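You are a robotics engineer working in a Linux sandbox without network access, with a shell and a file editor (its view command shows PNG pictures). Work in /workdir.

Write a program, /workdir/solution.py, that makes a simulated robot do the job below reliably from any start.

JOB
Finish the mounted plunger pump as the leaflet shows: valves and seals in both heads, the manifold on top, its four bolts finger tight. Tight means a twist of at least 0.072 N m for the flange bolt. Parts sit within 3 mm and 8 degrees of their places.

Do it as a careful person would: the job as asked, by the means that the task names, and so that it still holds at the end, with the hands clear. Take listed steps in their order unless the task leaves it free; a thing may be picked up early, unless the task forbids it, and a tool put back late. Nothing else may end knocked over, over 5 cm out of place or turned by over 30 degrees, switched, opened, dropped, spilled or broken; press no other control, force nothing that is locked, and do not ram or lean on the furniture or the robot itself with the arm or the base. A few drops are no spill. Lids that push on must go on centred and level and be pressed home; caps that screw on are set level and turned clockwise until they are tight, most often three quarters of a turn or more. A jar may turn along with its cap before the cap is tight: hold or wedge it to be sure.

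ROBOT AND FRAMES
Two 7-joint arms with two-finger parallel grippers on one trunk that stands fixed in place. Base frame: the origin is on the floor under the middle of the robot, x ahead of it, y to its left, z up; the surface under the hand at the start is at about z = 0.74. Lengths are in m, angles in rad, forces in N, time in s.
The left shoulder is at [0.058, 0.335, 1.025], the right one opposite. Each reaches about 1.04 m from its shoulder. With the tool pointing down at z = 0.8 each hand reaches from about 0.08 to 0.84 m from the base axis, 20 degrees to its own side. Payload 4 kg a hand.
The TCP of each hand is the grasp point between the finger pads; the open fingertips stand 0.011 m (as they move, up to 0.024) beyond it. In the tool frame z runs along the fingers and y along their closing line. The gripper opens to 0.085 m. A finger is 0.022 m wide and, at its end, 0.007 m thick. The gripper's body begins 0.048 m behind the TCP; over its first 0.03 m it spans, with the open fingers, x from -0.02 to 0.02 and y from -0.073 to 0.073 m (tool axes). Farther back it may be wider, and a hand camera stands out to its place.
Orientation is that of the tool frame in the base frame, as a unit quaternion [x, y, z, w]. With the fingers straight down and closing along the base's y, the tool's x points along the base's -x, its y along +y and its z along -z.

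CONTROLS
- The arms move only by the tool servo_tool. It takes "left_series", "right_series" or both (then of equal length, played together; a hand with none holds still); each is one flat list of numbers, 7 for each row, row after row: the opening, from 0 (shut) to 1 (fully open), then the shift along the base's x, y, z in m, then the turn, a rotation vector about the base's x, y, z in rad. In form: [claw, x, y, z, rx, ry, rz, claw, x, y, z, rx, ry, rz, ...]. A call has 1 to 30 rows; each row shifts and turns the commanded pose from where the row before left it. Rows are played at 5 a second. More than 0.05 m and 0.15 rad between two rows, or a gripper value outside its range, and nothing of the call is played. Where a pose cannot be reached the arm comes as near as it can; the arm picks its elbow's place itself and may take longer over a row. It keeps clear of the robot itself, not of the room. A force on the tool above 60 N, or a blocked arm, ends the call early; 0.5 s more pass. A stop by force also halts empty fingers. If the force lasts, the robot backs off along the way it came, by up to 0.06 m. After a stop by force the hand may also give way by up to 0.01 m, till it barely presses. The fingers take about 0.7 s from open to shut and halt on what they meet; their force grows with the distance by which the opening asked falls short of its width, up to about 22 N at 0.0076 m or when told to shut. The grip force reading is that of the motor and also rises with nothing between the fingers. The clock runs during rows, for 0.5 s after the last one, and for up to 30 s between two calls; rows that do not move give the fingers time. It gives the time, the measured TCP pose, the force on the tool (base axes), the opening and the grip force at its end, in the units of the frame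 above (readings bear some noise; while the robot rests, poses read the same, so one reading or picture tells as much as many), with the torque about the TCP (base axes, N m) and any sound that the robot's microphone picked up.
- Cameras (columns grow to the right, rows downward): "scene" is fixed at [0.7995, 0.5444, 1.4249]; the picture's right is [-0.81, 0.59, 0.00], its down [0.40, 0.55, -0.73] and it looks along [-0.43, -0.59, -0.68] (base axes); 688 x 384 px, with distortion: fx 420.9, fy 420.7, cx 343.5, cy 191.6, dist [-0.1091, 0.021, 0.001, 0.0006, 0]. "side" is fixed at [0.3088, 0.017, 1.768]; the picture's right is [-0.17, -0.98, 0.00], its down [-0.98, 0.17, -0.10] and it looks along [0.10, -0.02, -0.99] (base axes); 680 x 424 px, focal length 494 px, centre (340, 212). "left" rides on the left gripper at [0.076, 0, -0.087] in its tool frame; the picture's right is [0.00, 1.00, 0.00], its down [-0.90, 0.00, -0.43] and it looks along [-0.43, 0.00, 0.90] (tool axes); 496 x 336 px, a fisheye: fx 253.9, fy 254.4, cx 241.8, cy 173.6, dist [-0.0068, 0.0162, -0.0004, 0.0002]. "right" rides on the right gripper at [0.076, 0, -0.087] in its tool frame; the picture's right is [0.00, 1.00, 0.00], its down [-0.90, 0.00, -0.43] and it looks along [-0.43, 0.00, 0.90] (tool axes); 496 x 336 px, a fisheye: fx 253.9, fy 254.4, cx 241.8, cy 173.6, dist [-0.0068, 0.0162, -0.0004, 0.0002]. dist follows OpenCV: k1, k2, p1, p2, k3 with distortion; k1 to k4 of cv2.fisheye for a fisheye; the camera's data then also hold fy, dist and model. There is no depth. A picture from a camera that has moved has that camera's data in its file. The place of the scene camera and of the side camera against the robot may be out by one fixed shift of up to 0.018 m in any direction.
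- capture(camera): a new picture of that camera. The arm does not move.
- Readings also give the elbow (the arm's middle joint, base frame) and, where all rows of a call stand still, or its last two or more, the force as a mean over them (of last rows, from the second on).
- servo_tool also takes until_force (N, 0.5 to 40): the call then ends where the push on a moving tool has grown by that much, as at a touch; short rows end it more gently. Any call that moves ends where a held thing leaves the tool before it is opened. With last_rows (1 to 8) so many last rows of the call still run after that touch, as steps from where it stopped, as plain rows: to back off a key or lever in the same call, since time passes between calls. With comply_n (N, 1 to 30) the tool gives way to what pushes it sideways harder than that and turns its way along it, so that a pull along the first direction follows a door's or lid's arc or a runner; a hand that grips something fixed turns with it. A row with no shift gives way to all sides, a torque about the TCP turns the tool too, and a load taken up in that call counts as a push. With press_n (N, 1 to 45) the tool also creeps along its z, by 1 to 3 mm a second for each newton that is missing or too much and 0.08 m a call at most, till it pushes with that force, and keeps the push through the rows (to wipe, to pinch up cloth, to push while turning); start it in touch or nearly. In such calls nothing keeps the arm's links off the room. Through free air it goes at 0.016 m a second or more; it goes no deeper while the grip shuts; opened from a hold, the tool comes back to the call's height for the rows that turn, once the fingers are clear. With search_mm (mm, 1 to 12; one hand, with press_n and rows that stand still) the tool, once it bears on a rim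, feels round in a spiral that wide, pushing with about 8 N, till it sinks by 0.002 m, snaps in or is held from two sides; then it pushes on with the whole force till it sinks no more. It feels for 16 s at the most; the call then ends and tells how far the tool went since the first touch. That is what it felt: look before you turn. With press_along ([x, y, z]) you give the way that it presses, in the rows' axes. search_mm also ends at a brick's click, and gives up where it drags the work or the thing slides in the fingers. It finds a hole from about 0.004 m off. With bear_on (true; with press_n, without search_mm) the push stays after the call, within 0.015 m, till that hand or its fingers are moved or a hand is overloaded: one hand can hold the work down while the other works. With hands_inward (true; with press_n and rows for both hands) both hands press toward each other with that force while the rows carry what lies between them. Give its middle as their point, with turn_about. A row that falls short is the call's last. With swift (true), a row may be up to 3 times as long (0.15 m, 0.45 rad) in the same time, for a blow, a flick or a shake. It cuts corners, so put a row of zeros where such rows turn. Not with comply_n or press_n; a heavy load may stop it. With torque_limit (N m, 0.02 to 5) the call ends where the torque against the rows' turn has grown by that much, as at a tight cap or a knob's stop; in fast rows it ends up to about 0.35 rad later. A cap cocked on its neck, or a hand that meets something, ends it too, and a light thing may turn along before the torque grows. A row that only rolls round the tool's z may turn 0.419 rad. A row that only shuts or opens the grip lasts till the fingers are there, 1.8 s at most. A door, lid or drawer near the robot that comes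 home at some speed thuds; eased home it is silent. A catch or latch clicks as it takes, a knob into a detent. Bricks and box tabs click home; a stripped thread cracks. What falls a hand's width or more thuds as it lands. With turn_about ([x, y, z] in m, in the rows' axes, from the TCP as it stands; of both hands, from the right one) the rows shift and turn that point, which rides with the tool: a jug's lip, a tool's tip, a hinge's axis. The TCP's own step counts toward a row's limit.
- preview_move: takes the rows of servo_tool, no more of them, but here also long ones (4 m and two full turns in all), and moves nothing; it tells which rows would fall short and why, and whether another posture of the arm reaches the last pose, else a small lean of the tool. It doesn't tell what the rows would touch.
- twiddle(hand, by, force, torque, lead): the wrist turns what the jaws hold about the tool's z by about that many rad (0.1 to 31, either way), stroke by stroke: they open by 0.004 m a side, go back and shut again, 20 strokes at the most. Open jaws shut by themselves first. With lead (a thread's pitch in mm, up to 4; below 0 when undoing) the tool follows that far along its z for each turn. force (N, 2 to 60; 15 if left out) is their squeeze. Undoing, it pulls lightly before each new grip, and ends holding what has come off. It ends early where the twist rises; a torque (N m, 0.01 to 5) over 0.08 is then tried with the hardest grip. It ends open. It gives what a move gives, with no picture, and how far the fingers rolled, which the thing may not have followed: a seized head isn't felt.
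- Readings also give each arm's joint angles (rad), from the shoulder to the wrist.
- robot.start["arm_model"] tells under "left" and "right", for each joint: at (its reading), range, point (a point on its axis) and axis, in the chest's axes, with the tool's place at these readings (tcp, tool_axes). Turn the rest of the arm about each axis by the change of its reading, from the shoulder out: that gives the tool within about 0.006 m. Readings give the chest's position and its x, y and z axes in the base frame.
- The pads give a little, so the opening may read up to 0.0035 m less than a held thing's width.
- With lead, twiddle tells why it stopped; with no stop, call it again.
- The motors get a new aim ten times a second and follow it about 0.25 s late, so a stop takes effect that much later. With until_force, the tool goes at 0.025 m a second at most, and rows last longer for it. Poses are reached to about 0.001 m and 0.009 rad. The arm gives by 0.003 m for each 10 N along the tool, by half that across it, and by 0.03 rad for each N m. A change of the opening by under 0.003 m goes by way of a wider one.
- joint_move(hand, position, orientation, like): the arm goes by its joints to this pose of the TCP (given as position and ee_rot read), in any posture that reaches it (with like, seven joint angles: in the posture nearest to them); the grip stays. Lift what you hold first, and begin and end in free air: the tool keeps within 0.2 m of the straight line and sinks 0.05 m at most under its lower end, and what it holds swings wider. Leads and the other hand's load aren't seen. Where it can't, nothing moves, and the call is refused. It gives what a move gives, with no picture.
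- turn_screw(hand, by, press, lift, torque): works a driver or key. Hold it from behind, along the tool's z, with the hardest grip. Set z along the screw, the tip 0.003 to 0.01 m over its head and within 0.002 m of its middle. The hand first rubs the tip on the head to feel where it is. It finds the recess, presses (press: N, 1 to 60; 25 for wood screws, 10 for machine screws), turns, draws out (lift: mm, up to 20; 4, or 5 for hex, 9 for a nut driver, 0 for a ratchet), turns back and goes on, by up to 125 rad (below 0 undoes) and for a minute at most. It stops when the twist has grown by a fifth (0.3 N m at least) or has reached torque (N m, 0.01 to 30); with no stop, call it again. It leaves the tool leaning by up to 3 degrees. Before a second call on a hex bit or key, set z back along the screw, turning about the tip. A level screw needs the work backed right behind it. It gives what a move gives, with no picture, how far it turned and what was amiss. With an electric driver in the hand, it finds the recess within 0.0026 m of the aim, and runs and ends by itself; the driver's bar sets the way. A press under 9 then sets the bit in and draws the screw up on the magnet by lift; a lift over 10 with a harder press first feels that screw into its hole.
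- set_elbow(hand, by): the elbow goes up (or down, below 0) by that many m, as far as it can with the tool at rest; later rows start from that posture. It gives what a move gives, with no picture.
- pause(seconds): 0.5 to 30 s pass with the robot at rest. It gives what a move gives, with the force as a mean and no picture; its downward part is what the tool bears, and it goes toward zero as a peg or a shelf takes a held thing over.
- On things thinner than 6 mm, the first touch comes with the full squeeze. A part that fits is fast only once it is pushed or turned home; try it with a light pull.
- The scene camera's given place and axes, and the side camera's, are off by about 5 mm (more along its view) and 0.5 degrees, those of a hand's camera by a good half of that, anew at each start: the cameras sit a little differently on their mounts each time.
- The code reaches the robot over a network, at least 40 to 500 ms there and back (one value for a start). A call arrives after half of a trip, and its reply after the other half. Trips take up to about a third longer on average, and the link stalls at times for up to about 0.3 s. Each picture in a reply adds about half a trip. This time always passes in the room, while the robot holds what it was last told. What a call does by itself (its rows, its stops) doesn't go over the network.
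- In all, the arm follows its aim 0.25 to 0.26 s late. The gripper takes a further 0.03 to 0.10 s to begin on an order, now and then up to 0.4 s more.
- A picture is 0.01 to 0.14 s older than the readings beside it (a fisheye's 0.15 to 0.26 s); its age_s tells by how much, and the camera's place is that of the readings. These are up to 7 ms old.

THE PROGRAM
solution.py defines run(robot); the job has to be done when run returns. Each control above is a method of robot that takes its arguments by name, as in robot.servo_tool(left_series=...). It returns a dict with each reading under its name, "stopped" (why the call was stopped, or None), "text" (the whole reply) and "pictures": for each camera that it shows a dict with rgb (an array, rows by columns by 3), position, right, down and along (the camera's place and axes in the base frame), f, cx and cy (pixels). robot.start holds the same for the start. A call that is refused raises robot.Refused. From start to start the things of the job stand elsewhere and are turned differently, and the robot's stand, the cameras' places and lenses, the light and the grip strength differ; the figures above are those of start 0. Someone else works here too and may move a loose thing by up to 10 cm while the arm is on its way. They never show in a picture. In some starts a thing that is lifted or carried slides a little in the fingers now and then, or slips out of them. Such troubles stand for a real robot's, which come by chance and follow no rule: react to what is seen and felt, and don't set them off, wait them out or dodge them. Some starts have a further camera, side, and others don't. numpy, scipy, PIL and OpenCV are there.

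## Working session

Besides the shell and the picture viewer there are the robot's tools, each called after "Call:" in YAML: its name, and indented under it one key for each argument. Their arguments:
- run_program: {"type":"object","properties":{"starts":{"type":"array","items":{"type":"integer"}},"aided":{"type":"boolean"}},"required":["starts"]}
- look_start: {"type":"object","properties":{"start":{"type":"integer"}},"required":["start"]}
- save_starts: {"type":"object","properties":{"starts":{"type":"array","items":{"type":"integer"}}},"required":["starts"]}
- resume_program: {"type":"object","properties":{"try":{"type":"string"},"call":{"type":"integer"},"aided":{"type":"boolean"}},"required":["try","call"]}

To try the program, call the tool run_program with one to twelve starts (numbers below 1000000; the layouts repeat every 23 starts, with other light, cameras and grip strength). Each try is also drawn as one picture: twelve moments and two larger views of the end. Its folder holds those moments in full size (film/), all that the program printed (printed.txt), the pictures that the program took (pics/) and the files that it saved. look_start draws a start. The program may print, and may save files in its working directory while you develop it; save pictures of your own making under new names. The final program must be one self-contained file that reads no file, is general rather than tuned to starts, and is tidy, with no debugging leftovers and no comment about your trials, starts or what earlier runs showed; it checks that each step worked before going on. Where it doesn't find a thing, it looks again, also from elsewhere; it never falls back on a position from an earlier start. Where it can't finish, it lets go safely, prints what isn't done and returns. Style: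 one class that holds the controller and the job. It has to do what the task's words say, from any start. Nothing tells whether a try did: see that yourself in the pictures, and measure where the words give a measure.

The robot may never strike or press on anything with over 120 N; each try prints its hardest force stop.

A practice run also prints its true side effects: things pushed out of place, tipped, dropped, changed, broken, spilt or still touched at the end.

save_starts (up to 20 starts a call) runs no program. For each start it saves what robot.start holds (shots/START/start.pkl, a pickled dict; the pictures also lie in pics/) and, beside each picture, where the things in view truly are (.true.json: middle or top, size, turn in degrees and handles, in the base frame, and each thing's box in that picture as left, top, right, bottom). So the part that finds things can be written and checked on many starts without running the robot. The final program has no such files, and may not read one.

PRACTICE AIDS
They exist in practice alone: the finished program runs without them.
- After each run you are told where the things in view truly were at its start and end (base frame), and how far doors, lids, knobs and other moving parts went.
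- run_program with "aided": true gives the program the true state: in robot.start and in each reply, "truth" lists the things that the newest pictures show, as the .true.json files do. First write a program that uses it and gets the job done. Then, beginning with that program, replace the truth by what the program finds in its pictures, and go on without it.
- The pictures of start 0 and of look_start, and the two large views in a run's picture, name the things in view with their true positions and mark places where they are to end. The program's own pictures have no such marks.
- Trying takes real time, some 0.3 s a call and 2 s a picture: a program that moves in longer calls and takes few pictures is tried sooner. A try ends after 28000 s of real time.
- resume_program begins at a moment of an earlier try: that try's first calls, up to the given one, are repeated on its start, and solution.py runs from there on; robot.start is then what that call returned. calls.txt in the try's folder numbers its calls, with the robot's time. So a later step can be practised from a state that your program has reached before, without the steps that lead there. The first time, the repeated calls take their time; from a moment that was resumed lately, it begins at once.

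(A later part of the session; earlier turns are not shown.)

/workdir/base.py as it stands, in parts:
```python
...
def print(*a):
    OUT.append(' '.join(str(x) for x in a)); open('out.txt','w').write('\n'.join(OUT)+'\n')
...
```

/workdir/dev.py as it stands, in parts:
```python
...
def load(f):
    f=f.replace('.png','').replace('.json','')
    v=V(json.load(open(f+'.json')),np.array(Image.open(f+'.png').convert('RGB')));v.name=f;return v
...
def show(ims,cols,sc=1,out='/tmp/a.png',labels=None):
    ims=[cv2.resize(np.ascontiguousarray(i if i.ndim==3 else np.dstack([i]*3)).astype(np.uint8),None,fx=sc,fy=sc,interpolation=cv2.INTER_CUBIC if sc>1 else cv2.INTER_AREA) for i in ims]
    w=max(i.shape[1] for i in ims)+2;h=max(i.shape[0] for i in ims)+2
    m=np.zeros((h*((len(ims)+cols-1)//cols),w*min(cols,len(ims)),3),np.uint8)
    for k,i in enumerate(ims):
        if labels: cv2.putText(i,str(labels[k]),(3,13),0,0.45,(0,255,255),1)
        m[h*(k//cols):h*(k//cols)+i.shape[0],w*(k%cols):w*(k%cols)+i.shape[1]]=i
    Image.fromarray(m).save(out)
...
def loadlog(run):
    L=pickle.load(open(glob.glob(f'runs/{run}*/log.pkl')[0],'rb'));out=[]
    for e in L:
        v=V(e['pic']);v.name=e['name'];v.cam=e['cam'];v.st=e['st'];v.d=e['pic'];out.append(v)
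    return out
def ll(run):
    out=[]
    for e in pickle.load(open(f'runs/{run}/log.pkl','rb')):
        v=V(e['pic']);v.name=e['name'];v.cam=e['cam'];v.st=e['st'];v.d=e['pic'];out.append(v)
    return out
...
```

```bash
cd /workdir; cat geo.py; cat t.py; cat hook.py; cat dev.py; cat lay.py; cat t3.py; cat t4.py
```

```text
# ---------------------------------------------------------------- shapes and clearance

def box(x0, x1, y0, y1):
    return np.array([(x0, y0), (x1, y0), (x1, y1), (x0, y1)], float)


def disc(radius, x=0.0, y=0.0):
    return arc(radius, 20, (x, y))[:, :2]


def pump_shapes():
    """Convex outlines in the pump's frame, each with its height over the head flanges."""
    oval = cv2.convexHull(MANIFOLD_OUTLINE[:, :2].astype(np.float32))[:, 0]
    half = [(box(-0.063, 0.048, 0, 0.092), -0.073), (box(-0.037, 0.048, 0, 0.042), 0.005),
            (box(0.013, 0.048, 0, 0.050), 0.005), (box(-0.116, -0.076, 0, 0.030), 0.005),
            (box(-0.116, -0.076, 0, 0.038), -0.012),
            (box(-0.126, -0.116, 0, 0.045), 0.016), (box(-0.017, 0.017, 0, 0.088), -0.007),
            (box(-0.024, 0.024, 0, 0.088), -0.014),
            (box(-0.016, 0.016, 0, 0.140), -0.015), (box(-0.050, 0, 0.080, 0.106), -0.015),
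            (box(-0.028, 0.028, 0.134, 0.149), -0.020), (box(0, 0.036, 0, 0.100), -0.05),
            (oval + (0, HEAD_OFFSET), 0.0)]
    gearbox = np.array([(-0.076, -0.040), (-0.076, 0.032), (-0.068, 0.048), (-0.037, 0.048),
                        (-0.037, -0.063), (-0.050, -0.063)])
    hose = [(disc(0.008, x, np.interp(x, [-0.090, -0.070, -0.045, -0.020], [-0.088, -0.104, -0.116, -0.120])), -0.036)
            for x in np.linspace(-0.090, -0.020, 12)]
    return ([(outline * (1, side), top) for outline, top in half for side in (1, -1)] + hose
            + [(gearbox, 0.008), (disc(0.013, 0.023), 0.012), (disc(0.0115, *HOSE_END), -0.027)])


def manifold_shapes():
    """Convex outlines in the manifold's frame, each with its height over the top of its flanges."""
    oval = cv2.convexHull(MANIFOLD_OUTLINE[:, :2].astype(np.float32))[:, 0]
    return [(oval + (0, HEAD_OFFSET), 0.0), (oval - (0, HEAD_OFFSET), 0.0),
            (box(-0.008, 0.008, KNOB, 0.159), 0.0), (disc(0.017, 0, KNOB), 0.024)]


SHAPES = {kind: [(disc(part.radius), 0.0)] for kind, part in PARTS.items()}
SHAPES.update(
    pump=pump_shapes(), manifold=manifold_shapes(), block=[(box(-0.046, 0.046, -0.046, 0.046), 0.0)],
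    dish=[(disc(0.005, *point), 0.0) for point in arc(0.081, 90)[:, :2]] + [(disc(0.081), -0.008)],
    leaflet=[(box(x - 0.003, 0.196 - x, -0.215, 0.215), 2.75 * (x + 0.004)) for x in np.arange(0, 0.096, 0.004)],
    hand=[(disc(0.12), 1.0)], trunk=[(box(-0.2, 0.16, -0.45, 0.45), 1.0)])
MAP_CORNER, MAP_STEP, MAP_SIZE = np.array([0.05, -0.9]), 0.001, (1050, 1800)
MARGINS = {0: 8.0, 2: 3.0, 4: 1.0, 7: 0.3, 11: 0.0}  # sideways room in mm, and the cost of having no more


def height_maps(things):
    """For each margin, the height of whatever stands within that margin of a point of the table."""
    heights = np.full(MAP_SIZE, TABLE, np.float32)
    shapes = [(thing.pose[2] + top, turned(outline, thing.pose[3]) + thing.pose[:2])
              for thing in things for outline, top in SHAPES[thing.kind]]
    for top, outline in sorted(shapes, key=lambda shape: shape[0]):
        corners = np.rint(16 * (outline - MAP_CORNER)[:, ::-1] / MAP_STEP).astype(np.int32)
        cv2.fillConvexPoly(heights, corners, float(top), shift=4)
    maps = {}
    for margin in range(max(MARGINS) + 1):
        if margin in MARGINS:
            maps[margin] = heights
        heights = cv2.dilate(heights, cv2.getStructuringElement((cv2.MORPH_RECT, cv2.MORPH_CROSS)[margin % 2], (3, 3)))
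    return maps


def height_at(heights, points):
    index = np.clip(np.rint((points[..., :2] - MAP_CORNER) / MAP_STEP).astype(int), 0, np.subtract(MAP_SIZE, 1))
    return heights[index[..., 0], index[..., 1]]


def hidden(heights, eyes, point):
    """Whether something stands between each eye and the point."""
    toward = eyes - point
    toward = toward / toward[..., 2:]
    line = point + np.arange(0.004, 0.13, 0.003)[:, None] * toward[..., None, :]
    return (height_at(heights, line) > line[..., 2]).any(-1)


# ---------------------------------------------------------------- the arms
# A hand's pose is (x, y, z, yaw, tilt): the point between the fingertips, the turn about the vertical (not wrapped),
# and the lean about the closing line. At yaw 0 and tilt 0 the fingers point down and the camera is nearest the robot.

def tool_axes(pose):
    cy, sy, ct, st = np.cos(pose[..., 3]), np.sin(pose[..., 3]), np.cos(pose[..., 4]), np.sin(pose[..., 4])
    return np.stack([np.stack([-ct * cy, -ct * sy, -st], -1), np.stack([-sy, cy, 0 * cy], -1),
                     np.stack([st * cy, st * sy, -ct], -1)], -1)


def raised(pose, by):
    return pose + np.multiply.outer(by, (0, 0, 1, 0, 0))


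def reach_slack(hand, poses):
    """How far (m) each pose lies within the arm's reach; below 0 it is out of reach."""
    fingers = tool_axes(poses)[..., 2]
    wrist = poses[..., :3] - (TIP + 0.3095) * fingers - SHOULDER[hand]
    level, span = np.hypot(wrist[..., 0], wrist[..., 1]), np.linalg.norm(wrist, axis=-1)
    bearing = np.arctan2(wrist[..., 1], wrist[..., 0])
    roll = SIDE[hand] * (poses[..., 3] - bearing)
    pitch = np.arctan2(wrist[..., 2], level) - np.arccos(np.clip((span ** 2 - 0.0782) / (0.6288 * span), -1, 1))
    forearm = np.stack([np.cos(pitch) * np.cos(bearing), np.cos(pitch) * np.sin(bearing), np.sin(pitch)], -1)
    bend = np.arccos((forearm * fingers).sum(-1))
    return np.min([0.712 - span, level - 0.2, 0.1 * (roll - 0.05), 0.1 * (5.55 - roll), 0.1 * (1.98 - bend)], 0)


def yaw_choices(hand, first=0.0, step=np.radians(10)):
    """Yaws a step apart over all that the wrist may roll through."""
    yaws = first + step * np.arange(-int(14 / step), int(14 / step))
    return yaws[(SIDE[hand] * yaws > -1.4) & (SIDE[hand] * yaws < 6.4)]


def rim_points(corners, spacing):
    """Points along the edges of a polygon."""
    return np.vstack([np.linspace(a, b, int(np.linalg.norm(b - a) / spacing) + 2)[1:]
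                      for a, b in zip(corners, np.roll(corners, 1, 0))])


def slab_points(profile, x0, x1, spacing):
    """Points on the rim of a slab that has the profile (y, z) from x0 to x1."""
    rim = rim_points(np.array(profile, float), spacing)
    return np.vstack([np.c_[np.full(len(rim), x), rim] for x in np.linspace(x0, x1, int((x1 - x0) / spacing) + 2)])


def gripper_points(opening):
    """Points on the gripper, its camera and the wrist, in tool axes from the point between the fingertips."""
    h = opening / 2
    finger = np.vstack([
        slab_points([(h, 0), (h + 0.0075, 0), (h + 0.008, -0.016), (h + 0.015, -0.022), (h + 0.022, -0.04),
                     (h, -0.04)], -0.011, 0.011, 0.007),
        slab_points([(h + 0.001, -0.039), (h + 0.014, -0.039), (0.022, -0.1), (0.007, -0.1)], -0.0198, 0.0198, 0.012),
        slab_points([(h + 0.014, -0.042), (h + 0.031, -0.044), (0.067, -0.085), (0.067, -0.105), (0.03, -0.105)],
                    -0.014, 0.014, 0.01)])
    wrist = [np.c_[disc(radius), np.full(20, z)] for z, radius in
             [(-0.102, 0.0375), (-0.13, 0.0375), *((z, 0.05) for z in np.arange(-0.16, -0.34, -0.03))]]
    return np.vstack([finger, finger * (1, -1, 1), *wrist,
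                      slab_points(box(-0.03, 0.03, -0.102, -0.072), -0.02, 0.02, 0.015),
                      slab_points(box(-0.022, 0.022, -0.159, -0.094), 0.04, 0.115, 0.02)])


def headroom(heights, poses, body):
    """For each pose, the least height of the body's points over what stands below them."""
    poses = np.atleast_2d(poses)
    points = body @ tool_axes(poses).swapaxes(-1, -2) + poses[:, None, :3]
    return (points[..., 2] - height_at(heights, points)).min(1)


def lift_needed(maps, poses, body):
    """How far each pose has to rise before the hand may travel sideways."""
    return np.maximum(0.012 - headroom(maps[11], poses, body), 0)


def pose_costs(hand, poses, body, load, maps, lift):
    """Cost of working at each pose and leaving it upward with the load: tight spots and full stretch cost more."""
    costs = np.full(len(poses), np.inf)
    ok = np.flatnonzero(reach_slack(hand, poses) > 0)
    ok = ok[headroom(maps[0], poses[ok], body[::9]) > 0.0004]
    for margin, cost in MARGINS.items():
        ok = ok[headroom(maps[margin], poses[ok], body) > 0.0004]
        costs[ok] = cost
    ok = np.flatnonzero(costs < np.inf)
    above = raised(poses[ok], np.maximum(lift_needed(maps, poses[ok], np.vstack([body, load])), lift))
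    slack = np.minimum(reach_slack(hand, poses[ok]), reach_slack(hand, above))
    costs[ok] += np.where(slack > 0, np.maximum(0.02 - slack, 0) * 50, np.inf)
    return costs


def between(stops, step, turn):
    """Poses along straight lines through the stops, no further apart than step and turn."""
    legs = []
    for start, end in zip(stops[:-1], stops[1:]):
        count = int(max(np.linalg.norm((end - start)[:3]) / step, np.linalg.norm((end - start)[3:]) / turn)) + 1
        legs.append(np.linspace(start, end, count + 1)[1:])
    return legs


def find_route(hand, start, goal, body, maps):
    """The shortest of a few ways from start to goal that stays in reach and clear of everything, or None."""
    def up_to(pose, height):
        steps = raised(pose, np.linspace(0, max(height - pose[2], 0), 12))
        return steps[max(np.cumprod(reach_slack(hand, steps) > 0.002).sum() - 1, 0)]

    middle = (start[:2] + goal[:2]) / 2
    home = np.array([0.42, 0.2 * SIDE[hand]])
    spots = [point + share * (home - point) for point in (start[:2], middle, goal[:2]) for share in (0, 0.3, 0.6, 1)]
    routes = [[start, goal]]
    for height in TABLE + np.array([0.06, 0.10, 0.13, 0.16, 0.19, 0.23, 0.29]):
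        first, last = up_to(start, height), up_to(goal, height)
        routes.append([start, first, last, goal])
        routes += [[start, first, np.r_[spot, height, start[3:]], np.r_[spot, height, goal[3:]], last, goal]
                   for spot in spots]
    routes.sort(key=lambda stops: np.linalg.norm(np.diff(stops, axis=0)[:, :3], axis=1).sum() + 0.02 * len(stops))
    allowance = min(reach_slack(hand, start), 0) - 0.001
    for stops in routes:
        path = np.vstack(between(stops, 0.012, 0.08))
        if (reach_slack(hand, path).min() > allowance and headroom(maps[7], path[::4], body).min() > 0.006
                and headroom(maps[7], path, body).min() > 0.006):
            return [stop for stop, before in zip(stops[1:], stops) if np.abs(stop - before).max() > 1e-6]
    return None


def look_poses(hand, point, maps, body, near, eyes=(), yaws=None):
    """Free poses from which the hand's camera sees the point, best first.

    Good ones are close, steep, little turned from the pose near, and well apart from the eyes that saw it before.
    """
    yaw, tilt, back, aside, distance = (values.ravel() for values in np.meshgrid(
        yaw_choices(hand, near[3], np.radians(20)) if yaws is None else yaws, (-0.25, 0, 0.25, 0.5),
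        (-0.05, 0.15, 0.35), (-0.6, -0.3, 0, 0.3, 0.6), (0.15, 0.18, 0.21, 0.25, 0.3, 0.36)))
    poses = np.c_[np.zeros((len(yaw), 3)), yaw, tilt]
    axes = tool_axes(poses)
    ray = np.einsum("nij,nj->ni", axes, np.c_[-np.sin(back) * np.cos(aside), np.sin(aside), np.cos(back) * np.cos(aside)])
    eye = point - distance[:, None] * ray
    poses[:, :3] = eye - axes @ CAMERA
    costs = 10 * distance + 8 * (1 + ray[:, 2]) + 0.4 * np.abs(yaw - near[3]) + np.abs(tilt - near[4]) + 0.5 * aside ** 2
    for other in eyes:
        costs += 8 * np.maximum(0.5 - np.arccos(np.clip(ray @ (point - other) / np.linalg.norm(point - other), -1, 1)), 0)
    ok = np.flatnonzero((reach_slack(hand, poses) > 0.005) & (ray[:, 2] < -0.6))
    costs[ok] += 5 * hidden(maps[0], eye[ok], point) + 2 * hidden(maps[7], eye[ok], point + (0, 0, 0.002))
    ok = ok[np.argsort(costs[ok])]
    for begin in range(0, len(ok), 60):
        batch = poses[ok[begin:begin + 60]]
        yield from batch[lift_needed(maps, batch, body) == 0]
import numpy as np
from scipy.spatial.transform import Rotation
HANDS=('left','right')
SIDE={'left':1,'right':-1}
def tool_axes(pose):
    yaw,tilt=pose[...,3],pose[...,4]
    cy,sy,ct,st=np.cos(yaw),np.sin(yaw),np.cos(tilt),np.sin(tilt)
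    x=np.stack([-ct*cy,-ct*sy,-st],-1);y=np.stack([-sy,cy,0*cy],-1);z=np.stack([st*cy,st*sy,-ct],-1)
    return np.stack([x,y,z],-1)
class J:
    def __init__(s,robot):
        s.robot=robot;s.state=dict(robot.start);s.claw={h:1.0 for h in HANDS}
    def call(s,name,**k):
        r=getattr(s.robot,name)(**k);s.state.update(r);return r
    def pose(s,h):
        p=np.array(s.state[h+'_position']);R=Rotation.from_quat(s.state[h+'_ee_rot']).as_matrix()
        yaw=np.arctan2(-R[0,1],R[1,1]);mid=np.arctan2(p[1]-.33*SIDE[h],p[0]-.06)+2.8*SIDE[h]
        yaw=mid+(yaw-mid+np.pi)%(2*np.pi)-np.pi
        return np.r_[p,yaw,np.arctan2(-R[2,0],-R[2,2])]
    def rows(s,h,stops,step=.04):
        here=s.pose(h);path=[]
        for goal in np.atleast_2d(stops):
            d=goal-here;n=int(max(np.linalg.norm(d[:3])/step,np.linalg.norm(d[3:])/.125))+1
            path+=[here+d*k/n for k in range(1,n+1)];here=goal
        path=np.array(path)
        P=np.vstack([s.state[h+'_position'],path[:,:3]])
        R=Rotation.concatenate([Rotation.from_quat(s.state[h+'_ee_rot']),Rotation.from_matrix(tool_axes(path))])
        return np.c_[np.full(len(path),s.claw[h]),np.diff(P,axis=0),(R[1:]*R[:-1].inv()).as_rotvec()]
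    def move(s,goals,hold=1):
        rows={h:s.rows(h,np.array(g,float)) for h,g in goals.items()};n=max(map(len,rows.values()))+hold
        rows={h:np.vstack([r,np.tile([s.claw[h],0,0,0,0,0,0],(n-len(r),1))]) for h,r in rows.items()}
        for k in range(0,n,30):
            r=s.call('servo_tool',**{h+'_series':v[k:k+30].ravel().tolist() for h,v in rows.items()})
            if r['stopped']: print('stopped',r['stopped'])
        for h,g in goals.items():
            e=s.pose(h)-np.atleast_2d(g)[-1]
            if np.linalg.norm(e[:3])>.003 or abs(e[3:]).max()>.02: print('short',h,g,e.round(3),r['text'][-200:])
def run(robot):
    j=J(robot);j.claw={h:.4 for h in HANDS}
    for x,k in((.5,0),(.36,0),(.36,1),(.5,1),(.64,1),(.64,0)):
        j.move({'left':[x,(.33,.11)[k],1.05,(.15,0)[k],0],'right':[x,(-.11,-.33)[k],1.05,(0,-.15)[k],0]})
        for h in HANDS: j.call('capture',camera=h)
    for g in([.5,.3,.9,1,0],[.85,.3,1.1,1,0],[.5,.3,1.,-1,0],[.5,.3,1.,5.6,0],[.5,.3,1.,6.1,0]):
        r=j.robot.preview_move(left_series=(j.rows('left',np.array(g,float))*1).ravel().tolist()) if g[3]<2 else j.robot.preview_move(left_series=[.4,-.14,-.03,-.05,0,0,0,.4,0,0,0,0,0,(g[3]-.15)/2,.4,0,0,0,0,0,(g[3]-.15)/2])
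        print(g,{k:v for k,v in r.items() if k!='pictures' and not k.startswith(('left','right','chest'))})
    print('done')


# ---- development harness (not part of the final program)
import pickle as _pk, time as _tm, traceback as _tb, builtins as _bi
_OUT=[]
def print(*a):
    _OUT.append(f'[{_Spy.now:7.1f}] '+' '.join(str(x) for x in a)); open('out.txt','w').write('\n'.join(_OUT)+'\n')
class _Spy:
    now=0
    def __init__(s,r):
        s._r=r;s.start={k:v for k,v in r.start.items() if k!='truth'};s.Refused=r.Refused;s.truth0=r.start.get('truth');s.truth=s.truth0
        s.log=[dict(n=0,name='start',args={},reply=s._slim(r.start))]
    def _slim(s,r):
        d={k:v for k,v in r.items() if k!='pictures'}
        d['pictures']={c:{k:v for k,v in p.items() if k!='rgb'} for c,p in (r.get('pictures') or {}).items()}
        d['text']='\n'.join(l for l in r.get('text','').split('\n') if not l.startswith(('left_','right_','chest','time_s','truth')))
        return d
    def __getattr__(s,name):
        f=getattr(s._r,name)
        def g(**k):
            import inspect
            who='<'.join(x.function for x in inspect.stack(0)[1:7] if x.function not in('_call','call','run','<lambda>','<listcomp>'))
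            try: r=f(**k)
            except Exception as e:
                s.log.append(dict(n=len(s.log),name=name,args=k,reply=None,who=who,err=str(e)));raise
            s.log.append(dict(n=len(s.log),name=name,args=k,reply=s._slim(r),who=who));_Spy.now=r.get('time_s',_Spy.now)
            s.truth=r.get('truth',s.truth)
            if len(s.log)%40==0: s.save()
            return {k:v for k,v in r.items() if k!='truth'}
        return g
    def save(s): _pk.dump(s.log,open('log.pkl','wb'))
_run=run
def run(robot):
    spy=_Spy(robot)
    try: _run(spy)
    except Exception: print(_tb.format_exc())
    finally:
        spy.save();_bi.print(_OUT[-1][-300:] if _OUT else '')
import json,glob,numpy as np,cv2,os
from PIL import Image
from scipy.spatial.transform import Rotation as Rot
class V:
    def __init__(s,d,rgb=None):
        s.rgb=d['rgb'] if rgb is None else rgb
        s.p=np.array(d['position'],float)
        R=np.array([d['right'],d['down'],d['along']],float).T
        u,_,vt=np.linalg.svd(R); s.R=u@vt
        s.f=np.array([d['f'],d.get('fy',d['f'])]); s.c=np.array([d['cx'],d['cy']])
        s.k=np.array(d.get('dist',[0]*5),float); s.model=d.get('model','pin')
    def proj(s,P):
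        q=(np.asarray(P,float)-s.p)@s.R
        if s.model=='fisheye':
            r=np.hypot(q[...,0],q[...,1])+1e-12; t=np.arctan2(r,q[...,2]); t2=t*t;k=s.k
            td=t*(1+t2*(k[0]+t2*(k[1]+t2*(k[2]+t2*k[3]))))
            return q[...,:2]*(td/r)[...,None]*s.f+s.c
        x=q[...,0]/q[...,2];y=q[...,1]/q[...,2];r2=x*x+y*y;k=s.k
        g=1+r2*(k[0]+r2*(k[1]+r2*k[4]))
        return np.stack([x*g+2*k[2]*x*y+k[3]*(r2+2*x*x),y*g+k[2]*(r2+2*y*y)+2*k[3]*x*y],-1)*s.f+s.c
    def ray(s,uv):
        m=(np.asarray(uv,float)-s.c)/s.f
        td=np.linalg.norm(m,axis=-1)+1e-12;t=td.copy();k=s.k
        for _ in range(8):
            t2=t*t;t=td/(1+t2*(k[0]+t2*(k[1]+t2*(k[2]+t2*k[3]))))
        q=np.concatenate([m*(np.sin(t)/td)[...,None],np.cos(t)[...,None]],-1)
        return q@s.R.T
    def hit(s,uv,z):
        d=s.ray(uv); return s.p+d*((z-s.p[2])/d[...,2])[...,None]
    def ortho(s,c,half,res,z=None,yaw=0,interp=cv2.INTER_CUBIC):
        # picture: rows along +x, columns along +y
        half=np.broadcast_to(half,2)
        a=np.arange(-half[0],half[0]+1e-9,res);b=np.arange(-half[1],half[1]+1e-9,res)
        A,B=np.meshgrid(a,b,indexing='ij');cs,sn=np.cos(yaw),np.sin(yaw)
        P=np.stack([c[0]+cs*A-sn*B,c[1]+sn*A+cs*B,np.full_like(A,c[2] if z is None else z)],-1)
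        uv=s.proj(P).astype(np.float32)
        return cv2.remap(s.rgb,uv[...,0],uv[...,1],interp)
def load(f):
    f=f.replace('.png','').replace('.json','')
    v=V(json.load(open(f+'.json')),np.array(Image.open(f+'.png').convert('RGB')));v.name=f;return v
def tri(vs,uvs):
    A=np.zeros((3,3));b=np.zeros(3)
    for v,uv in zip(vs,uvs):
        d=v.ray(uv);M=np.eye(3)-np.outer(d,d);A+=M;b+=M@v.p
    P=np.linalg.solve(A,b);return P,[np.round(v.proj(P)-uv,1) for v,uv in zip(vs,uvs)]
def show(ims,cols,sc=1,out='/tmp/a.png',labels=None):
    ims=[cv2.resize(np.ascontiguousarray(i if i.ndim==3 else np.dstack([i]*3)).astype(np.uint8),None,fx=sc,fy=sc,interpolation=cv2.INTER_CUBIC if sc>1 else cv2.INTER_AREA) for i in ims]
    w=max(i.shape[1] for i in ims)+2;h=max(i.shape[0] for i in ims)+2
    m=np.zeros((h*((len(ims)+cols-1)//cols),w*min(cols,len(ims)),3),np.uint8)
    for k,i in enumerate(ims):
        if labels: cv2.putText(i,str(labels[k]),(3,13),0,0.45,(0,255,255),1)
        m[h*(k//cols):h*(k//cols)+i.shape[0],w*(k%cols):w*(k%cols)+i.shape[1]]=i
    Image.fromarray(m).save(out)
import pickle
def loadlog(run):
    L=pickle.load(open(glob.glob(f'runs/{run}*/log.pkl')[0],'rb'));out=[]
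    for e in L:
        v=V(e['pic']);v.name=e['name'];v.cam=e['cam'];v.st=e['st'];v.d=e['pic'];out.append(v)
    return out
def ll(run):
    out=[]
    for e in pickle.load(open(f'runs/{run}/log.pkl','rb')):
        v=V(e['pic']);v.name=e['name'];v.cam=e['cam'];v.st=e['st'];v.d=e['pic'];out.append(v)
    return out
def spylog(run):
    d=glob.glob(f'/workdir/runs/{run}')[0];L=pickle.load(open(d+'/log.pkl','rb'))
    if os.path.isdir(d+'/pics') and not os.path.isdir(d+'/img'): os.rename(d+'/pics',d+'/img')
    files=sorted((f for f in glob.glob(d+'/img/*.png') if not os.path.basename(f).startswith('000')),key=lambda f:int(os.path.basename(f).split('_')[0]))
    caps=[e for e in L if e['name']=='capture' and e['reply']]
    for e,f in zip(caps,files):
        e['file']=f;assert e['args']['camera'] in f
    return L
def pic(e):
    p=dict(e['reply']['pictures'][e['args']['camera']]);p['rgb']=np.array(Image.open(e['file']).convert('RGB'));return p
def caps(run): return [e for e in spylog(run) if 'file' in e]
import json,glob,numpy as np,cv2
PUMP=np.array([(525,50),(675,0),(625,-50),(525,350),(575,-100),(525,0),(625,0),(625,0),(575,0),(525,50),(575,-50),(525,-100),(625,0),(525,-50),(625,50),(625,100),(525,50),(625,100),(625,-50),(575,0),(575,100),(575,-100),(625,100)])/1000
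def truth(s):
    th={}
    for f in glob.glob(f'/workdir/shots/{s%23}/pics/*.true.json'):
        for t in json.load(open(f))['things']: th[(t['name'],tuple(t['centre']))]=t
    return [th[k] for k in sorted(th)]
if __name__=='__main__':
    from dev import show
    ims=[]
    for s in range(23):
        sc=400;im=np.full((int(.85*sc),int(1.3*sc),3),235,np.uint8)
        px=lambda x,y:(int((0.75-y)*sc),int((1.0-x)*sc))
        def rect(c,size,yaw,col,th=1):
            a=np.radians(yaw);u=np.array([np.cos(a),np.sin(a)]);v=np.array([-u[1],u[0]])
            P=[px(*(np.array(c[:2])+i*u*size[0]/2+j*v*size[1]/2)) for i,j in((1,1),(1,-1),(-1,-1),(-1,1))]
            cv2.polylines(im,[np.array(P)],True,col,th)
        p=PUMP[s];rect(p+[-.035,0],(.17,.12),0,(90,90,90));rect(p,(.07,.29),0,(90,90,90))
        n=0
        for t in truth(s):
            c=t['centre'];nm=t['name']
            if 'manif' in nm:
                rect(c,t['size'],t['yaw'],(255,120,0));a=np.radians(t['yaw']);cv2.circle(im,px(c[0]+.158*np.cos(a),c[1]+.158*np.sin(a)),6,(255,100,150),-1)
            elif 'leaf' in nm or 'block' in nm: rect(c,t['size'],t['yaw'],(150,110,40))
            elif 'dish' in nm: cv2.circle(im,px(*c[:2]),int(.084*sc),(220,0,0),1)
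            else: cv2.circle(im,px(*c[:2]),4,{'blue':(0,0,255),'whit':(0,180,0),'blac':(0,0,0),'flan':(160,0,160)}[nm[:4]],-1);n+=1
        for y in(.33,-.33): cv2.circle(im,px(.06,y),int(.69*sc),(180,180,255),1)
        cv2.putText(im,f'{s} n={n}',(5,20),0,.6,(0,0,0),2);ims.append(im)
    show(ims[:12],3,1,'/tmp/a.png');show(ims[12:],3,1,'/tmp/b.png')
exec(open('vis.py').read()+open('geo.py').read())
import time,sys
from lay import truth,PUMP
def world(s):
    T=[Record(kind='pump',pose=np.r_[PUMP[s],FLANGE,0]),Record(kind='trunk',pose=np.r_[0,0,TABLE,0])]
    for t in truth(s):
        n=t['name'];c=np.array(t['centre'][:2]);a=np.radians(t['yaw']);u=np.array([np.cos(a),np.sin(a)]);top=t['foot_top_z'][1]
        k=[k for k in('blue','white','seal','block','bolt','dish','manifold','leaflet') if k in n][0]
        p={'manifold':np.r_[c-.0155*u,.764,a+np.pi/2],'leaflet':np.r_[c-turned([.0965,0],a+np.pi/2),TABLE,a+np.pi/2],'bolt':np.r_[c,top,a+np.pi/6]}.get(k,np.r_[c,top,a])
        T.append(Record(kind=k,pose=p))
    return T
if __name__=='__main__':
  for s in range(23):
    T=world(s);line=[]
    for t in T:
        if t.kind not in PARTS: continue
        P=PARTS[t.kind];maps=height_maps([o for o in T if o is not t]);best=[]
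        for side in(1,-1):
            seat=np.r_[PUMP[s]+[.027*(t.kind=='bolt'),side*.121],FLANGE+P.seat];B=(np.inf,)
            for h in SIDE:
              for tilt in np.radians([0,8,-8,15,-15,22,-22,30,-30]):
                if 5*abs(tilt)>B[0]: continue
                for gap in(.007,.004):
                    y=yaw_choices(h);load=np.zeros((1,3))+[0,0,P.height-P.depth+.008]
                    a=pose_costs(h,np.c_[np.tile(t.pose[:3]-[0,0,P.depth],(len(y),1)),y,0*y+tilt],gripper_points(P.width+2*gap),load,maps,.03)
                    z=max(seat[2]-P.depth,FLANGE+.001+.011*abs(np.sin(tilt)))
                    b=pose_costs(h,np.c_[np.tile([*seat[:2],z],(len(y),1)),y,0*y+tilt],gripper_points(P.width+.006),load,maps,.04 if t.kind!='bolt' else .05)
                    c=a.min()+b.min()+5*abs(tilt)+(gap<.005)*.5
                    if c<B[0]: B=(c,h[0],round(np.degrees(tilt)),a.min())
            best.append('--' if len(B)==1 else f'{B[1]}{B[2]}'+(f'!{B[3]:.0f}' if B[3]>1.5 else ''))
        line.append(t.kind[:2]+':'+'/'.join(best))
    print(s,' '.join(line),flush=True)
exec(open('t3.py').read().split("if __name__")[0])
import itertools
for s,c in((1,(.563,-.063)),(1,(.571,-.101)),(8,(.627,-.087)),(17,(.679,.013)),(2,(.505,.015)),(2,(.63,.11)),(4,(.436,-.125)),(6,(.49,-.035)),(3,(.465,.21)),(13,(.426,-.161))):
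    T=world(s);t=min([t for t in T if t.kind in PARTS],key=lambda t:np.linalg.norm(t.pose[:2]-c));print(s,t.kind,(t.pose[:2]-PUMP[s]).round(3),end=' ')
    maps=height_maps([o for o in T if o is not t and not(t.kind=='bolt' and o.kind in('blue','white','manifold'))]);P=PARTS[t.kind];R=[]
    for h,gap,off,dep in itertools.product(SIDE,(.004,),(0,.006,-.006),(P.depth,.006)):
        y,tl=[a.ravel() for a in np.meshgrid(yaw_choices(h,0,np.radians(5)),np.radians(np.arange(-45,46,7.5)))];ps=np.c_[np.tile(t.pose[:3]-[0,0,dep],(len(y),1)),y,tl]
        ps[:,0]+=off*np.cos(y);ps[:,1]+=off*np.sin(y)
        c=pose_costs(h,ps,gripper_points(P.width+2*gap),np.array([[0,0,P.height]]),maps,.03);k=c+5*abs(tl)+abs(off)*150+(dep<.007)
        i=k.argmin();R.append((k[i].round(1),c[i].round(1),h[0],off,dep,*np.degrees(ps[i,3:]).round()))
    print(*[tuple(x if isinstance(x,str) else float(x) for x in r) for r in sorted(R)[:2]])
```

View /workdir/start0/pics/000_scene.png

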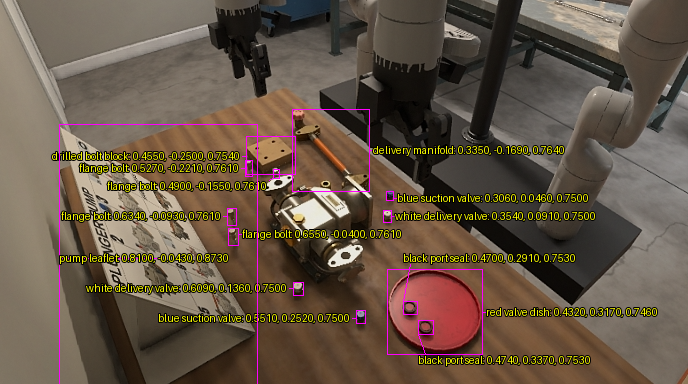

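```bash
cd /workdir; cat pm.py pm2.py pm3.py t2.py sp.py; ls runs/009_start100 runs/007_start1 runs/008_start0 runs/006_start0; python3 -c "
import pickle
L=pickle.load(open('runs/009_start100/log.pkl','rb'))
print(L[0]['reply'].keys())
print(L[1]['reply'].keys()); print(L[1]['reply']['text'])
e=[e for e in L if e['name']=='capture'][0]
print({k:v for k,v in e['reply'].items() if k not in('truth',)})
print(e['reply']['truth'][:3])
"
```

```text
import dev,vis,time,pickle,numpy as np
from lay import PUMP
np.set_printoptions(precision=1,suppress=True,linewidth=200)
out=[]
for s in (1,2,3,8,14,17):
    L=dev.ll(f'007_start{s}');vs=[vis.make_view(v.d,v.cam) for v in L];t=time.time()
    F={h:vis.find_flange_pair([v for v,l in zip(vs,L) if v.hand==h and l.name=='survey'],vis.HEAD_OUTLINE,[.55,0,.821],(.25,.6)) for h in('left','right')}
    print(s,[((q[:2]-PUMP[s])*1000,round(sc,2)) for q,sc in F.values()],round(time.time()-t,1))
    q=max(F.values(),key=lambda f:f[1])[0];m={h:np.zeros(6) for h in F}
    q,m,f=vis.calibrate([v for v,l in zip(vs,L) if l.name=='survey'],q,m,(5,4,3,2,1.5))
    print('   ',(q-[*PUMP[s],.821,0])*1000,m['left']*1000,m['right']*1000,[int(x.mean()*100) for x in f])
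    q,m,f=vis.calibrate(vs,q,m,(8,6,4,3,2,1.5))
    print('   ',(q-[*PUMP[s],.821,0])*1000,m['left']*1000,m['right']*1000,[int(x.mean()*100) for x in f],round(time.time()-t,1))
    out.append((s,q,m))
pickle.dump(out,open('cal007.pkl','wb'))
import dev,vis,pickle,numpy as np,cv2
def pumpviews():
    out=[]
    for s,q,m in pickle.load(open('cal007.pkl','rb')):
        for l in dev.ll(f'007_start{s}'):
            v=vis.remounted(vis.make_view(l.d,l.cam),m[l.cam]);v.eye=v.eye-[q[0],q[1],0];v.s=s;v.name=l.name;out.append(v)
    return out
if __name__=='__main__':
    vs=pumpviews();ims=[];zs=(.745,.775,.79,.80,.81,.82,.83,.838)
    for z in zs:
        pl=vis.grid([-.035,0,z],(.11,.17),.0005);A=0;W=0
        for v in vs:
            px=vis.plane_pixels(v,pl);w=vis.sight(v,pl,px)[...,None]**1.0;A=A+w*vis.sample(v.rgb,px);W=W+w
        im=np.clip(A/(W+1e-6)*1.2,0,255).astype(np.uint8)
        for x in np.arange(-.14,.075,.02):
            r=int((x+.145)/.0005);im[r,:8]=255;cv2.putText(im,f'{x*1000:.0f}',(10,r+4),0,.35,(255,255,255))
        for y in np.arange(-.16,.17,.02):
            c=int((y+.17)/.0005);im[-8:,c]=255;cv2.putText(im,f'{y*1000:.0f}',(c-12,430),0,.35,(255,255,255))
        ims.append(im)
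    dev.show(ims,2,1,labels=[f'        z={z}' for z in zs])
import dev,vis,pickle,numpy as np,cv2
from lay import truth
np.set_printoptions(precision=2,suppress=True,linewidth=200)
sets=[]
for s,q,m in pickle.load(open('cal007.pkl','rb')):
    sets.append((s,[vis.remounted(vis.make_view(l.d,l.cam),m[l.cam]) for l in dev.ll(f'007_start{s}') if l.name=='survey']))
L=dev.loadlog('004');vs=[vis.make_view(l.d,l.cam) for l in L]
q,m,f=vis.calibrate([vs[i] for i in(0,1,2,3,4,5,6,7,11,20,21,22,23,24)],np.array([.525,.05,.821,0]),dict(left=np.zeros(6),right=np.zeros(6)),(10,8,6,4,3,2,1.5))
print(q*1000,m['left']*1000,m['right']*1000,[int(x.mean()*100) for x in f]);pickle.dump((q,m),open('cal004.pkl','wb'))
W=[vis.remounted(v,m[v.hand]) for v in vs];sets.append((0,W[15:20]))
allv=[]
for s,vs in sets:
    T=[t for t in truth(s) if 'manif' in t['name']][0];a=np.radians(T['yaw']);mid=np.array(T['centre'][:2])-.0155*np.array([np.cos(a),np.sin(a)])
    def scene(n):
        o=vis.oval_flange(*n[4:7]);o=np.vstack([o+(0,k*n[7],0,0) for k in(1,-1)]);P,N=vis.placed(o,n[:4]);return [(v,P,N) for v in vs]
    n,f=vis.fit_edges(scene,[*mid,.7655,a+np.pi/2,.0165,.0085,.0044,.121],[.01,.01,.005,.03,.002,.002,.002,.002],(4,3,2,1.5,1.5))
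    print(s,(n-[*mid,0,a+np.pi/2,0,0,0,0])*1000,[int(x.mean()*100) for x in f])
    for v in vs:
        w=vis.remounted(v,np.zeros(6));w.eye=vis.turned(w.eye-[n[0],n[1],0],-n[3]);w.axes=vis.turned(w.axes.T,-n[3]).T;allv.append(w)
ims=[];zs=(.758,.766,.788)
for z in zs:
    pl=vis.grid([0,-.015,z],(.05,.19),.0003);A=0;Wt=0
    for v in allv:
        px=vis.plane_pixels(v,pl);w=vis.sight(v,pl,px)[...,None]**2;A=A+w*vis.sample(v.rgb,px);Wt=Wt+w
    im=np.clip(A/(Wt+1e-6)*1.2,0,255).astype(np.uint8)
    for y in np.arange(-.2,.17,.02):
        c=int((y+.205)/.0003);im[-8:,c]=255;cv2.putText(im,f'{y*1000:.0f}',(c-12,320),0,.35,(255,255,255))
    ims.append(im)
ims.append(np.hstack([L[i].rgb for i in(16,18)]))
dev.show(ims,1,1,labels=[f'z={z}' for z in zs]+[''])
import dev,vis,pickle,numpy as np,cv2
from lay import truth,PUMP
np.set_printoptions(precision=2,suppress=True,linewidth=200)
blk=np.vstack([vis.polygon(4,.045)]+[vis.arc(.0045,10,(a*.0225,b*.0225)) for a in(1,-1) for b in(1,-1)])
rows=[]
for s,q,m in pickle.load(open('cal007.pkl','rb')):
    vs=[vis.remounted(vis.make_view(l.d,l.cam),m[l.cam]) for l in dev.ll(f'007_start{s}') if l.name=='survey']
    T={t['name'].split()[-1]:t for t in truth(s)}
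    p,sc=vis.find_leaflet(vs,[.65,0,.74],(.3,.8));print(s,'leaf',vis.turned([.0965,0],p[3])+p[:2],np.degrees(p[3]).round(),round(sc,2),T.get('leaflet',{}).get('centre'),T.get('leaflet',{}).get('yaw'),end=' | ')
    p,sc=vis.find_outline(vs,blk,[.55,0,.768],(.3,.7),np.radians(np.arange(-45,45,3)));print('block',(p[:2]-T['block']['centre'][:2])*1000,np.degrees(p[3]).round(),round(sc,2),end=' | ')
    p,sc=vis.find_outline(vs,vis.arc(.083,120),[.55,0,.753],(.3,.7),[0]);print('dish',(p[:2]-T['dish']['centre'][:2])*1000,round(sc,2))
    for t in truth(s):
        if t['size'][0]<.03:
            c=np.r_[t['centre'][:2],t['foot_top_z'][1]];P=vis.placed(vis.arc(.0108 if 'seal' in t['name'] else .0045,16),np.r_[c,0])[0]
            for v in vs:
                px=vis.project(v,P)[None]
                if (vis.sample(v.clear,px)>.9).all() and np.linalg.norm(v.eye[:2]-c[:2])<.25:
                    k=np.median(vis.sample(v.tone,px)[0],0);rows.append((t['name'][:4],k[1],k[0]-k[1],k[2]-k[0]))
for n in('blue','whit','blac','flan'):
    a=np.array([r[1:] for r in rows if r[0]==n]);print(n,len(a),'G, R-G, B-R',*np.percentile(a,[0,10,50,90,100],axis=0).T)
import dev,vis,pickle,numpy as np,cv2
from lay import truth,PUMP
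np.set_printoptions(precision=2,suppress=True,linewidth=200)
ims=[]
for s,q,m in pickle.load(open('cal007.pkl','rb')):
    vs=[vis.remounted(vis.make_view(l.d,l.cam),m[l.cam]) for l in dev.ll(f'007_start{s}') if l.name=='survey']
    if s not in(1,17): continue
    for z,r in((.782,.007),(.7595,.008)):
        pl=vis.grid([.55,0.05,z],(.27,.42),.001);A=0;W=0
        for v in vs:
            px=vis.plane_pixels(v,pl);w=vis.sight(v,pl,px)[...,None];A=A+w*vis.sample(v.rgb,px);W=W+w
        sc=vis.match(vis.mean_edge_field(vs,pl),vis.arc(r,40),.001)
        ims+=[np.clip(A/(W+1e-6),0,255),np.clip(sc*400,0,255)]
dev.show(ims,2,.85)
runs/006_start0:
calls.txt
film.png
log.pkl
printed.txt
solution.py

runs/007_start1:
calls.txt
film.png
log.pkl
printed.txt
solution.py

runs/008_start0:
calls.txt
film.png
log.pkl
out.txt
printed.txt
solution.py

runs/009_start100:
calls.txt
film.png
log.pkl
out.txt
printed.txt
solution.py
dict_keys(['stopped', 'text', 'time_s', 'left_position', 'left_ee_rot', 'left_wrist_force', 'left_wrist_torque', 'left_grip_width', 'left_grasp_force', 'left_joint angles', 'left_elbow', 'right_position', 'right_ee_rot', 'right_wrist_force', 'right_wrist_torque', 'right_grip_width', 'right_grasp_force', 'right_joint angles', 'right_elbow', 'chest position', 'chest axes', 'truth', 'arm_model', 'pictures'])
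dict_keys(['stopped', 'text', 'time_s', 'left_position', 'left_ee_rot', 'left_wrist_force', 'left_wrist_torque', 'left_grip_width', 'left_grasp_force', 'left_joint angles', 'left_elbow', 'right_position', 'right_ee_rot', 'right_wrist_force', 'right_wrist_torque', 'right_grip_width', 'right_grasp_force', 'right_joint angles', 'right_elbow', "left joints allow a turn about the tool's z of", "right joints allow a turn about the tool's z of", 'chest position', 'chest axes', 'truth', 'pictures'])
left joints allow a turn about the tool's z of: [1.047, -6.109]
right joints allow a turn about the tool's z of: [5.934, -1.222]
{'stopped': None, 'text': 'taken', 'taken': '', 'pictures': {'left': {'position': array([0.4247, 0.3174, 1.1366]), 'right': array([-1.501e-01,  9.887e-01, -9.000e-04]), 'down': array([0.8927, 0.1359, 0.4297]), 'along': array([ 0.4249,  0.0636, -0.9029]), 'f': 253.9, 'cx': 241.8, 'cy': 173.6, 'fy': 254.4, 'dist': array([-0.0068,  0.0162, -0.0004,  0.0002]), 'model': 'fisheye', 'age_s': 0.247}}}
[{'name': 'blue suction valve', 'centre': [0.609, 0.42, 0.75], 'size': [0.015, 0.015, 0.02], 'yaw': 60.0, 'tilt': 0, 'foot_top_z': [0.74, 0.76]}, {'name': 'white delivery valve', 'centre': [0.506, 0.215, 0.753], 'size': [0.017, 0.017, 0.019], 'yaw': 166.0, 'tilt': 0, 'foot_top_z': [0.744, 0.763]}, {'name': 'black port seal', 'centre': [0.541, 0.263, 0.753], 'size': [0.025, 0.025, 0.005], 'yaw': -87.0, 'tilt': 0, 'foot_top_z': [0.751, 0.756]}]
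```

```bash
cd /workdir; python3 -c "
import dev
for r in ('004','005','006'):
    L=dev.loadlog(r);print(r,[(i,l.name,l.cam) for i,l in enumerate(L)])
for r in ('007_start1','008_start0','008_start23'):
    try:
        L=dev.ll(r);print(r,[(i,l.name,l.cam[0]) for i,l in enumerate(L)])
    except Exception as e: print(r,e)
"
```

```text
004 [(0, 'H', 'right'), (1, 'H', 'right'), (2, 'H', 'right'), (3, 'H', 'right'), (4, 'H', 'right'), (5, 'H', 'right'), (6, 'H', 'right'), (7, 'H', 'right'), (8, 'claw', 'right'), (9, 'claw', 'right'), (10, 'claw', 'right'), (11, 'H', 'right'), (12, 'bolt', 'right'), (13, 'bolt', 'right'), (14, 'bolt', 'right'), (15, 'man', 'right'), (16, 'man', 'right'), (17, 'man', 'right'), (18, 'man', 'right'), (19, 'man', 'right'), (20, 'H2', 'left'), (21, 'H2', 'left'), (22, 'H2', 'left'), (23, 'H2', 'left'), (24, 'H2', 'left'), (25, 'blue', 'left'), (26, 'seal', 'left'), (27, 'seal', 'left'), (28, 'white', 'left'), (29, 'white', 'left')]
005 [(0, 'blue before', 'left'), (1, 'blue grip', 'left'), (2, 'blue lift', 'left'), (3, 'blue over', 'left'), (4, 'blue in', 'left'), (5, 'blue after', 'left'), (6, 'white before', 'left'), (7, 'white grip', 'left'), (8, 'white lift', 'left'), (9, 'white over', 'left'), (10, 'white in', 'left'), (11, 'white after', 'left'), (12, 'seal before', 'left'), (13, 'seal grip', 'left'), (14, 'seal lift', 'left'), (15, 'seal over', 'left'), (16, 'seal in', 'left'), (17, 'seal after', 'left')]
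006 [(0, 'blue after', 'left'), (1, 'white after', 'left'), (2, 'seal after', 'left'), (3, 'man above', 'right'), (4, 'man above', 'right'), (5, 'man grip', 'right'), (6, 'man lift', 'right'), (7, 'man lift', 'right'), (8, 'man over', 'right'), (9, 'man in', 'right')]
007_start1 [(0, 'survey', 'l'), (1, 'survey', 'r'), (2, 'survey', 'l'), (3, 'survey', 'r'), (4, 'survey', 'l'), (5, 'survey', 'r'), (6, 'survey', 'l'), (7, 'survey', 'r'), (8, 'cal', 'l'), (9, 'cal', 'l'), (10, 'cal', 'l'), (11, 'cal', 'l'), (12, 'cal', 'l'), (13, 'cal', 'r'), (14, 'cal', 'r'), (15, 'cal', 'r'), (16, 'cal', 'r'), (17, 'cal', 'r')]
008_start0 [(0, '', 'l'), (1, 'blue over', 'l'), (2, 'blue touch', 'l'), (3, 'blue after', 'l'), (4, '', 'l'), (5, 'blue over', 'l'), (6, 'blue touch', 'l'), (7, 'blue after', 'l'), (8, '', 'l'), (9, 'white over', 'l'), (10, 'white touch', 'l'), (11, 'white after', 'l'), (12, '', 'l'), (13, 'white over', 'l'), (14, 'white touch', 'l'), (15, 'white after', 'l'), (16, '', 'l'), (17, 'seal over', 'l'), (18, 'seal touch', 'l'), (19, 'seal search', 'l'), (20, 'seal after', 'l'), (21, '', 'l'), (22, 'seal over', 'l'), (23, 'seal touch', 'l'), (24, 'seal after', 'l'), (25, 'man above', 'r'), (26, 'man over', 'r'), (27, 'man in', 'r'), (28, 'man in', 'r'), (29, 'man after', 'r'), (30, 'man after', 'r'), (31, 'man after', 'r'), (32, '', 'r'), (33, 'bolt before', 'r'), (34, 'bolt grip', 'r'), (35, 'bolt over', 'r'), (36, 'bolt in', 'r'), (37, 'bolt tw', 'r'), (38, 'bolt tw', 'r'), (39, 'bolt tw', 'r'), (40, '', 'r'), (41, 'bolt before', 'r'), (42, 'bolt grip', 'r'), (43, 'bolt over', 'r'), (44, 'bolt in', 'r'), (45, 'bolt tw', 'r'), (46, 'bolt tw', 'r'), (47, 'bolt tw', 'r')]
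008_start23 [(0, '', 'l'), (1, 'blue over', 'l'), (2, 'blue touch', 'l'), (3, 'blue after', 'l'), (4, '', 'l'), (5, 'blue over', 'l'), (6, 'blue touch', 'l'), (7, 'blue after', 'l'), (8, '', 'l'), (9, 'white over', 'l'), (10, 'white touch', 'l'), (11, 'white after', 'l'), (12, '', 'l'), (13, 'white over', 'l'), (14, 'white touch', 'l'), (15, 'white after', 'l'), (16, '', 'l'), (17, 'seal over', 'l'), (18, 'seal touch', 'l'), (19, 'seal search', 'l'), (20, 'seal after', 'l'), (21, '', 'l'), (22, 'seal over', 'l'), (23, 'seal touch', 'l'), (24, 'seal search', 'l'), (25, 'seal after', 'l'), (26, 'man above', 'r'), (27, 'man over', 'r'), (28, 'man in', 'r'), (29, 'man in', 'r'), (30, 'man after', 'r'), (31, 'man after', 'r'), (32, 'man after', 'r'), (33, '', 'r'), (34, 'bolt before', 'r'), (35, 'bolt grip', 'r'), (36, 'bolt over', 'r'), (37, 'bolt in', 'r'), (38, 'bolt tw', 'r'), (39, 'bolt tw', 'r'), (40, 'bolt tw', 'r'), (41, '', 'r'), (42, 'bolt before', 'r'), (43, 'bolt grip', 'r'), (44, 'bolt over', 'r'), (45, 'bolt in', 'r'), (46, 'bolt tw', 'r'), (47, 'bolt tw', 'r'), (48, 'bolt tw', 'r')]
```

```bash
cd /workdir; python3 -c "
import dev
L=dev.loadlog('005')
dev.show([l.rgb[60:336,92:392] for l in L],6,.85,labels=[l.name for l in L])
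L=dev.ll('008_start0')
I=[25,26,28,29,30,31,32,33,34,35,36,39]
dev.show([L[i].rgb for i in I],4,.75,'/tmp/b.png',labels=[L[i].name for i in I])
"
```

```text
(no output)
```

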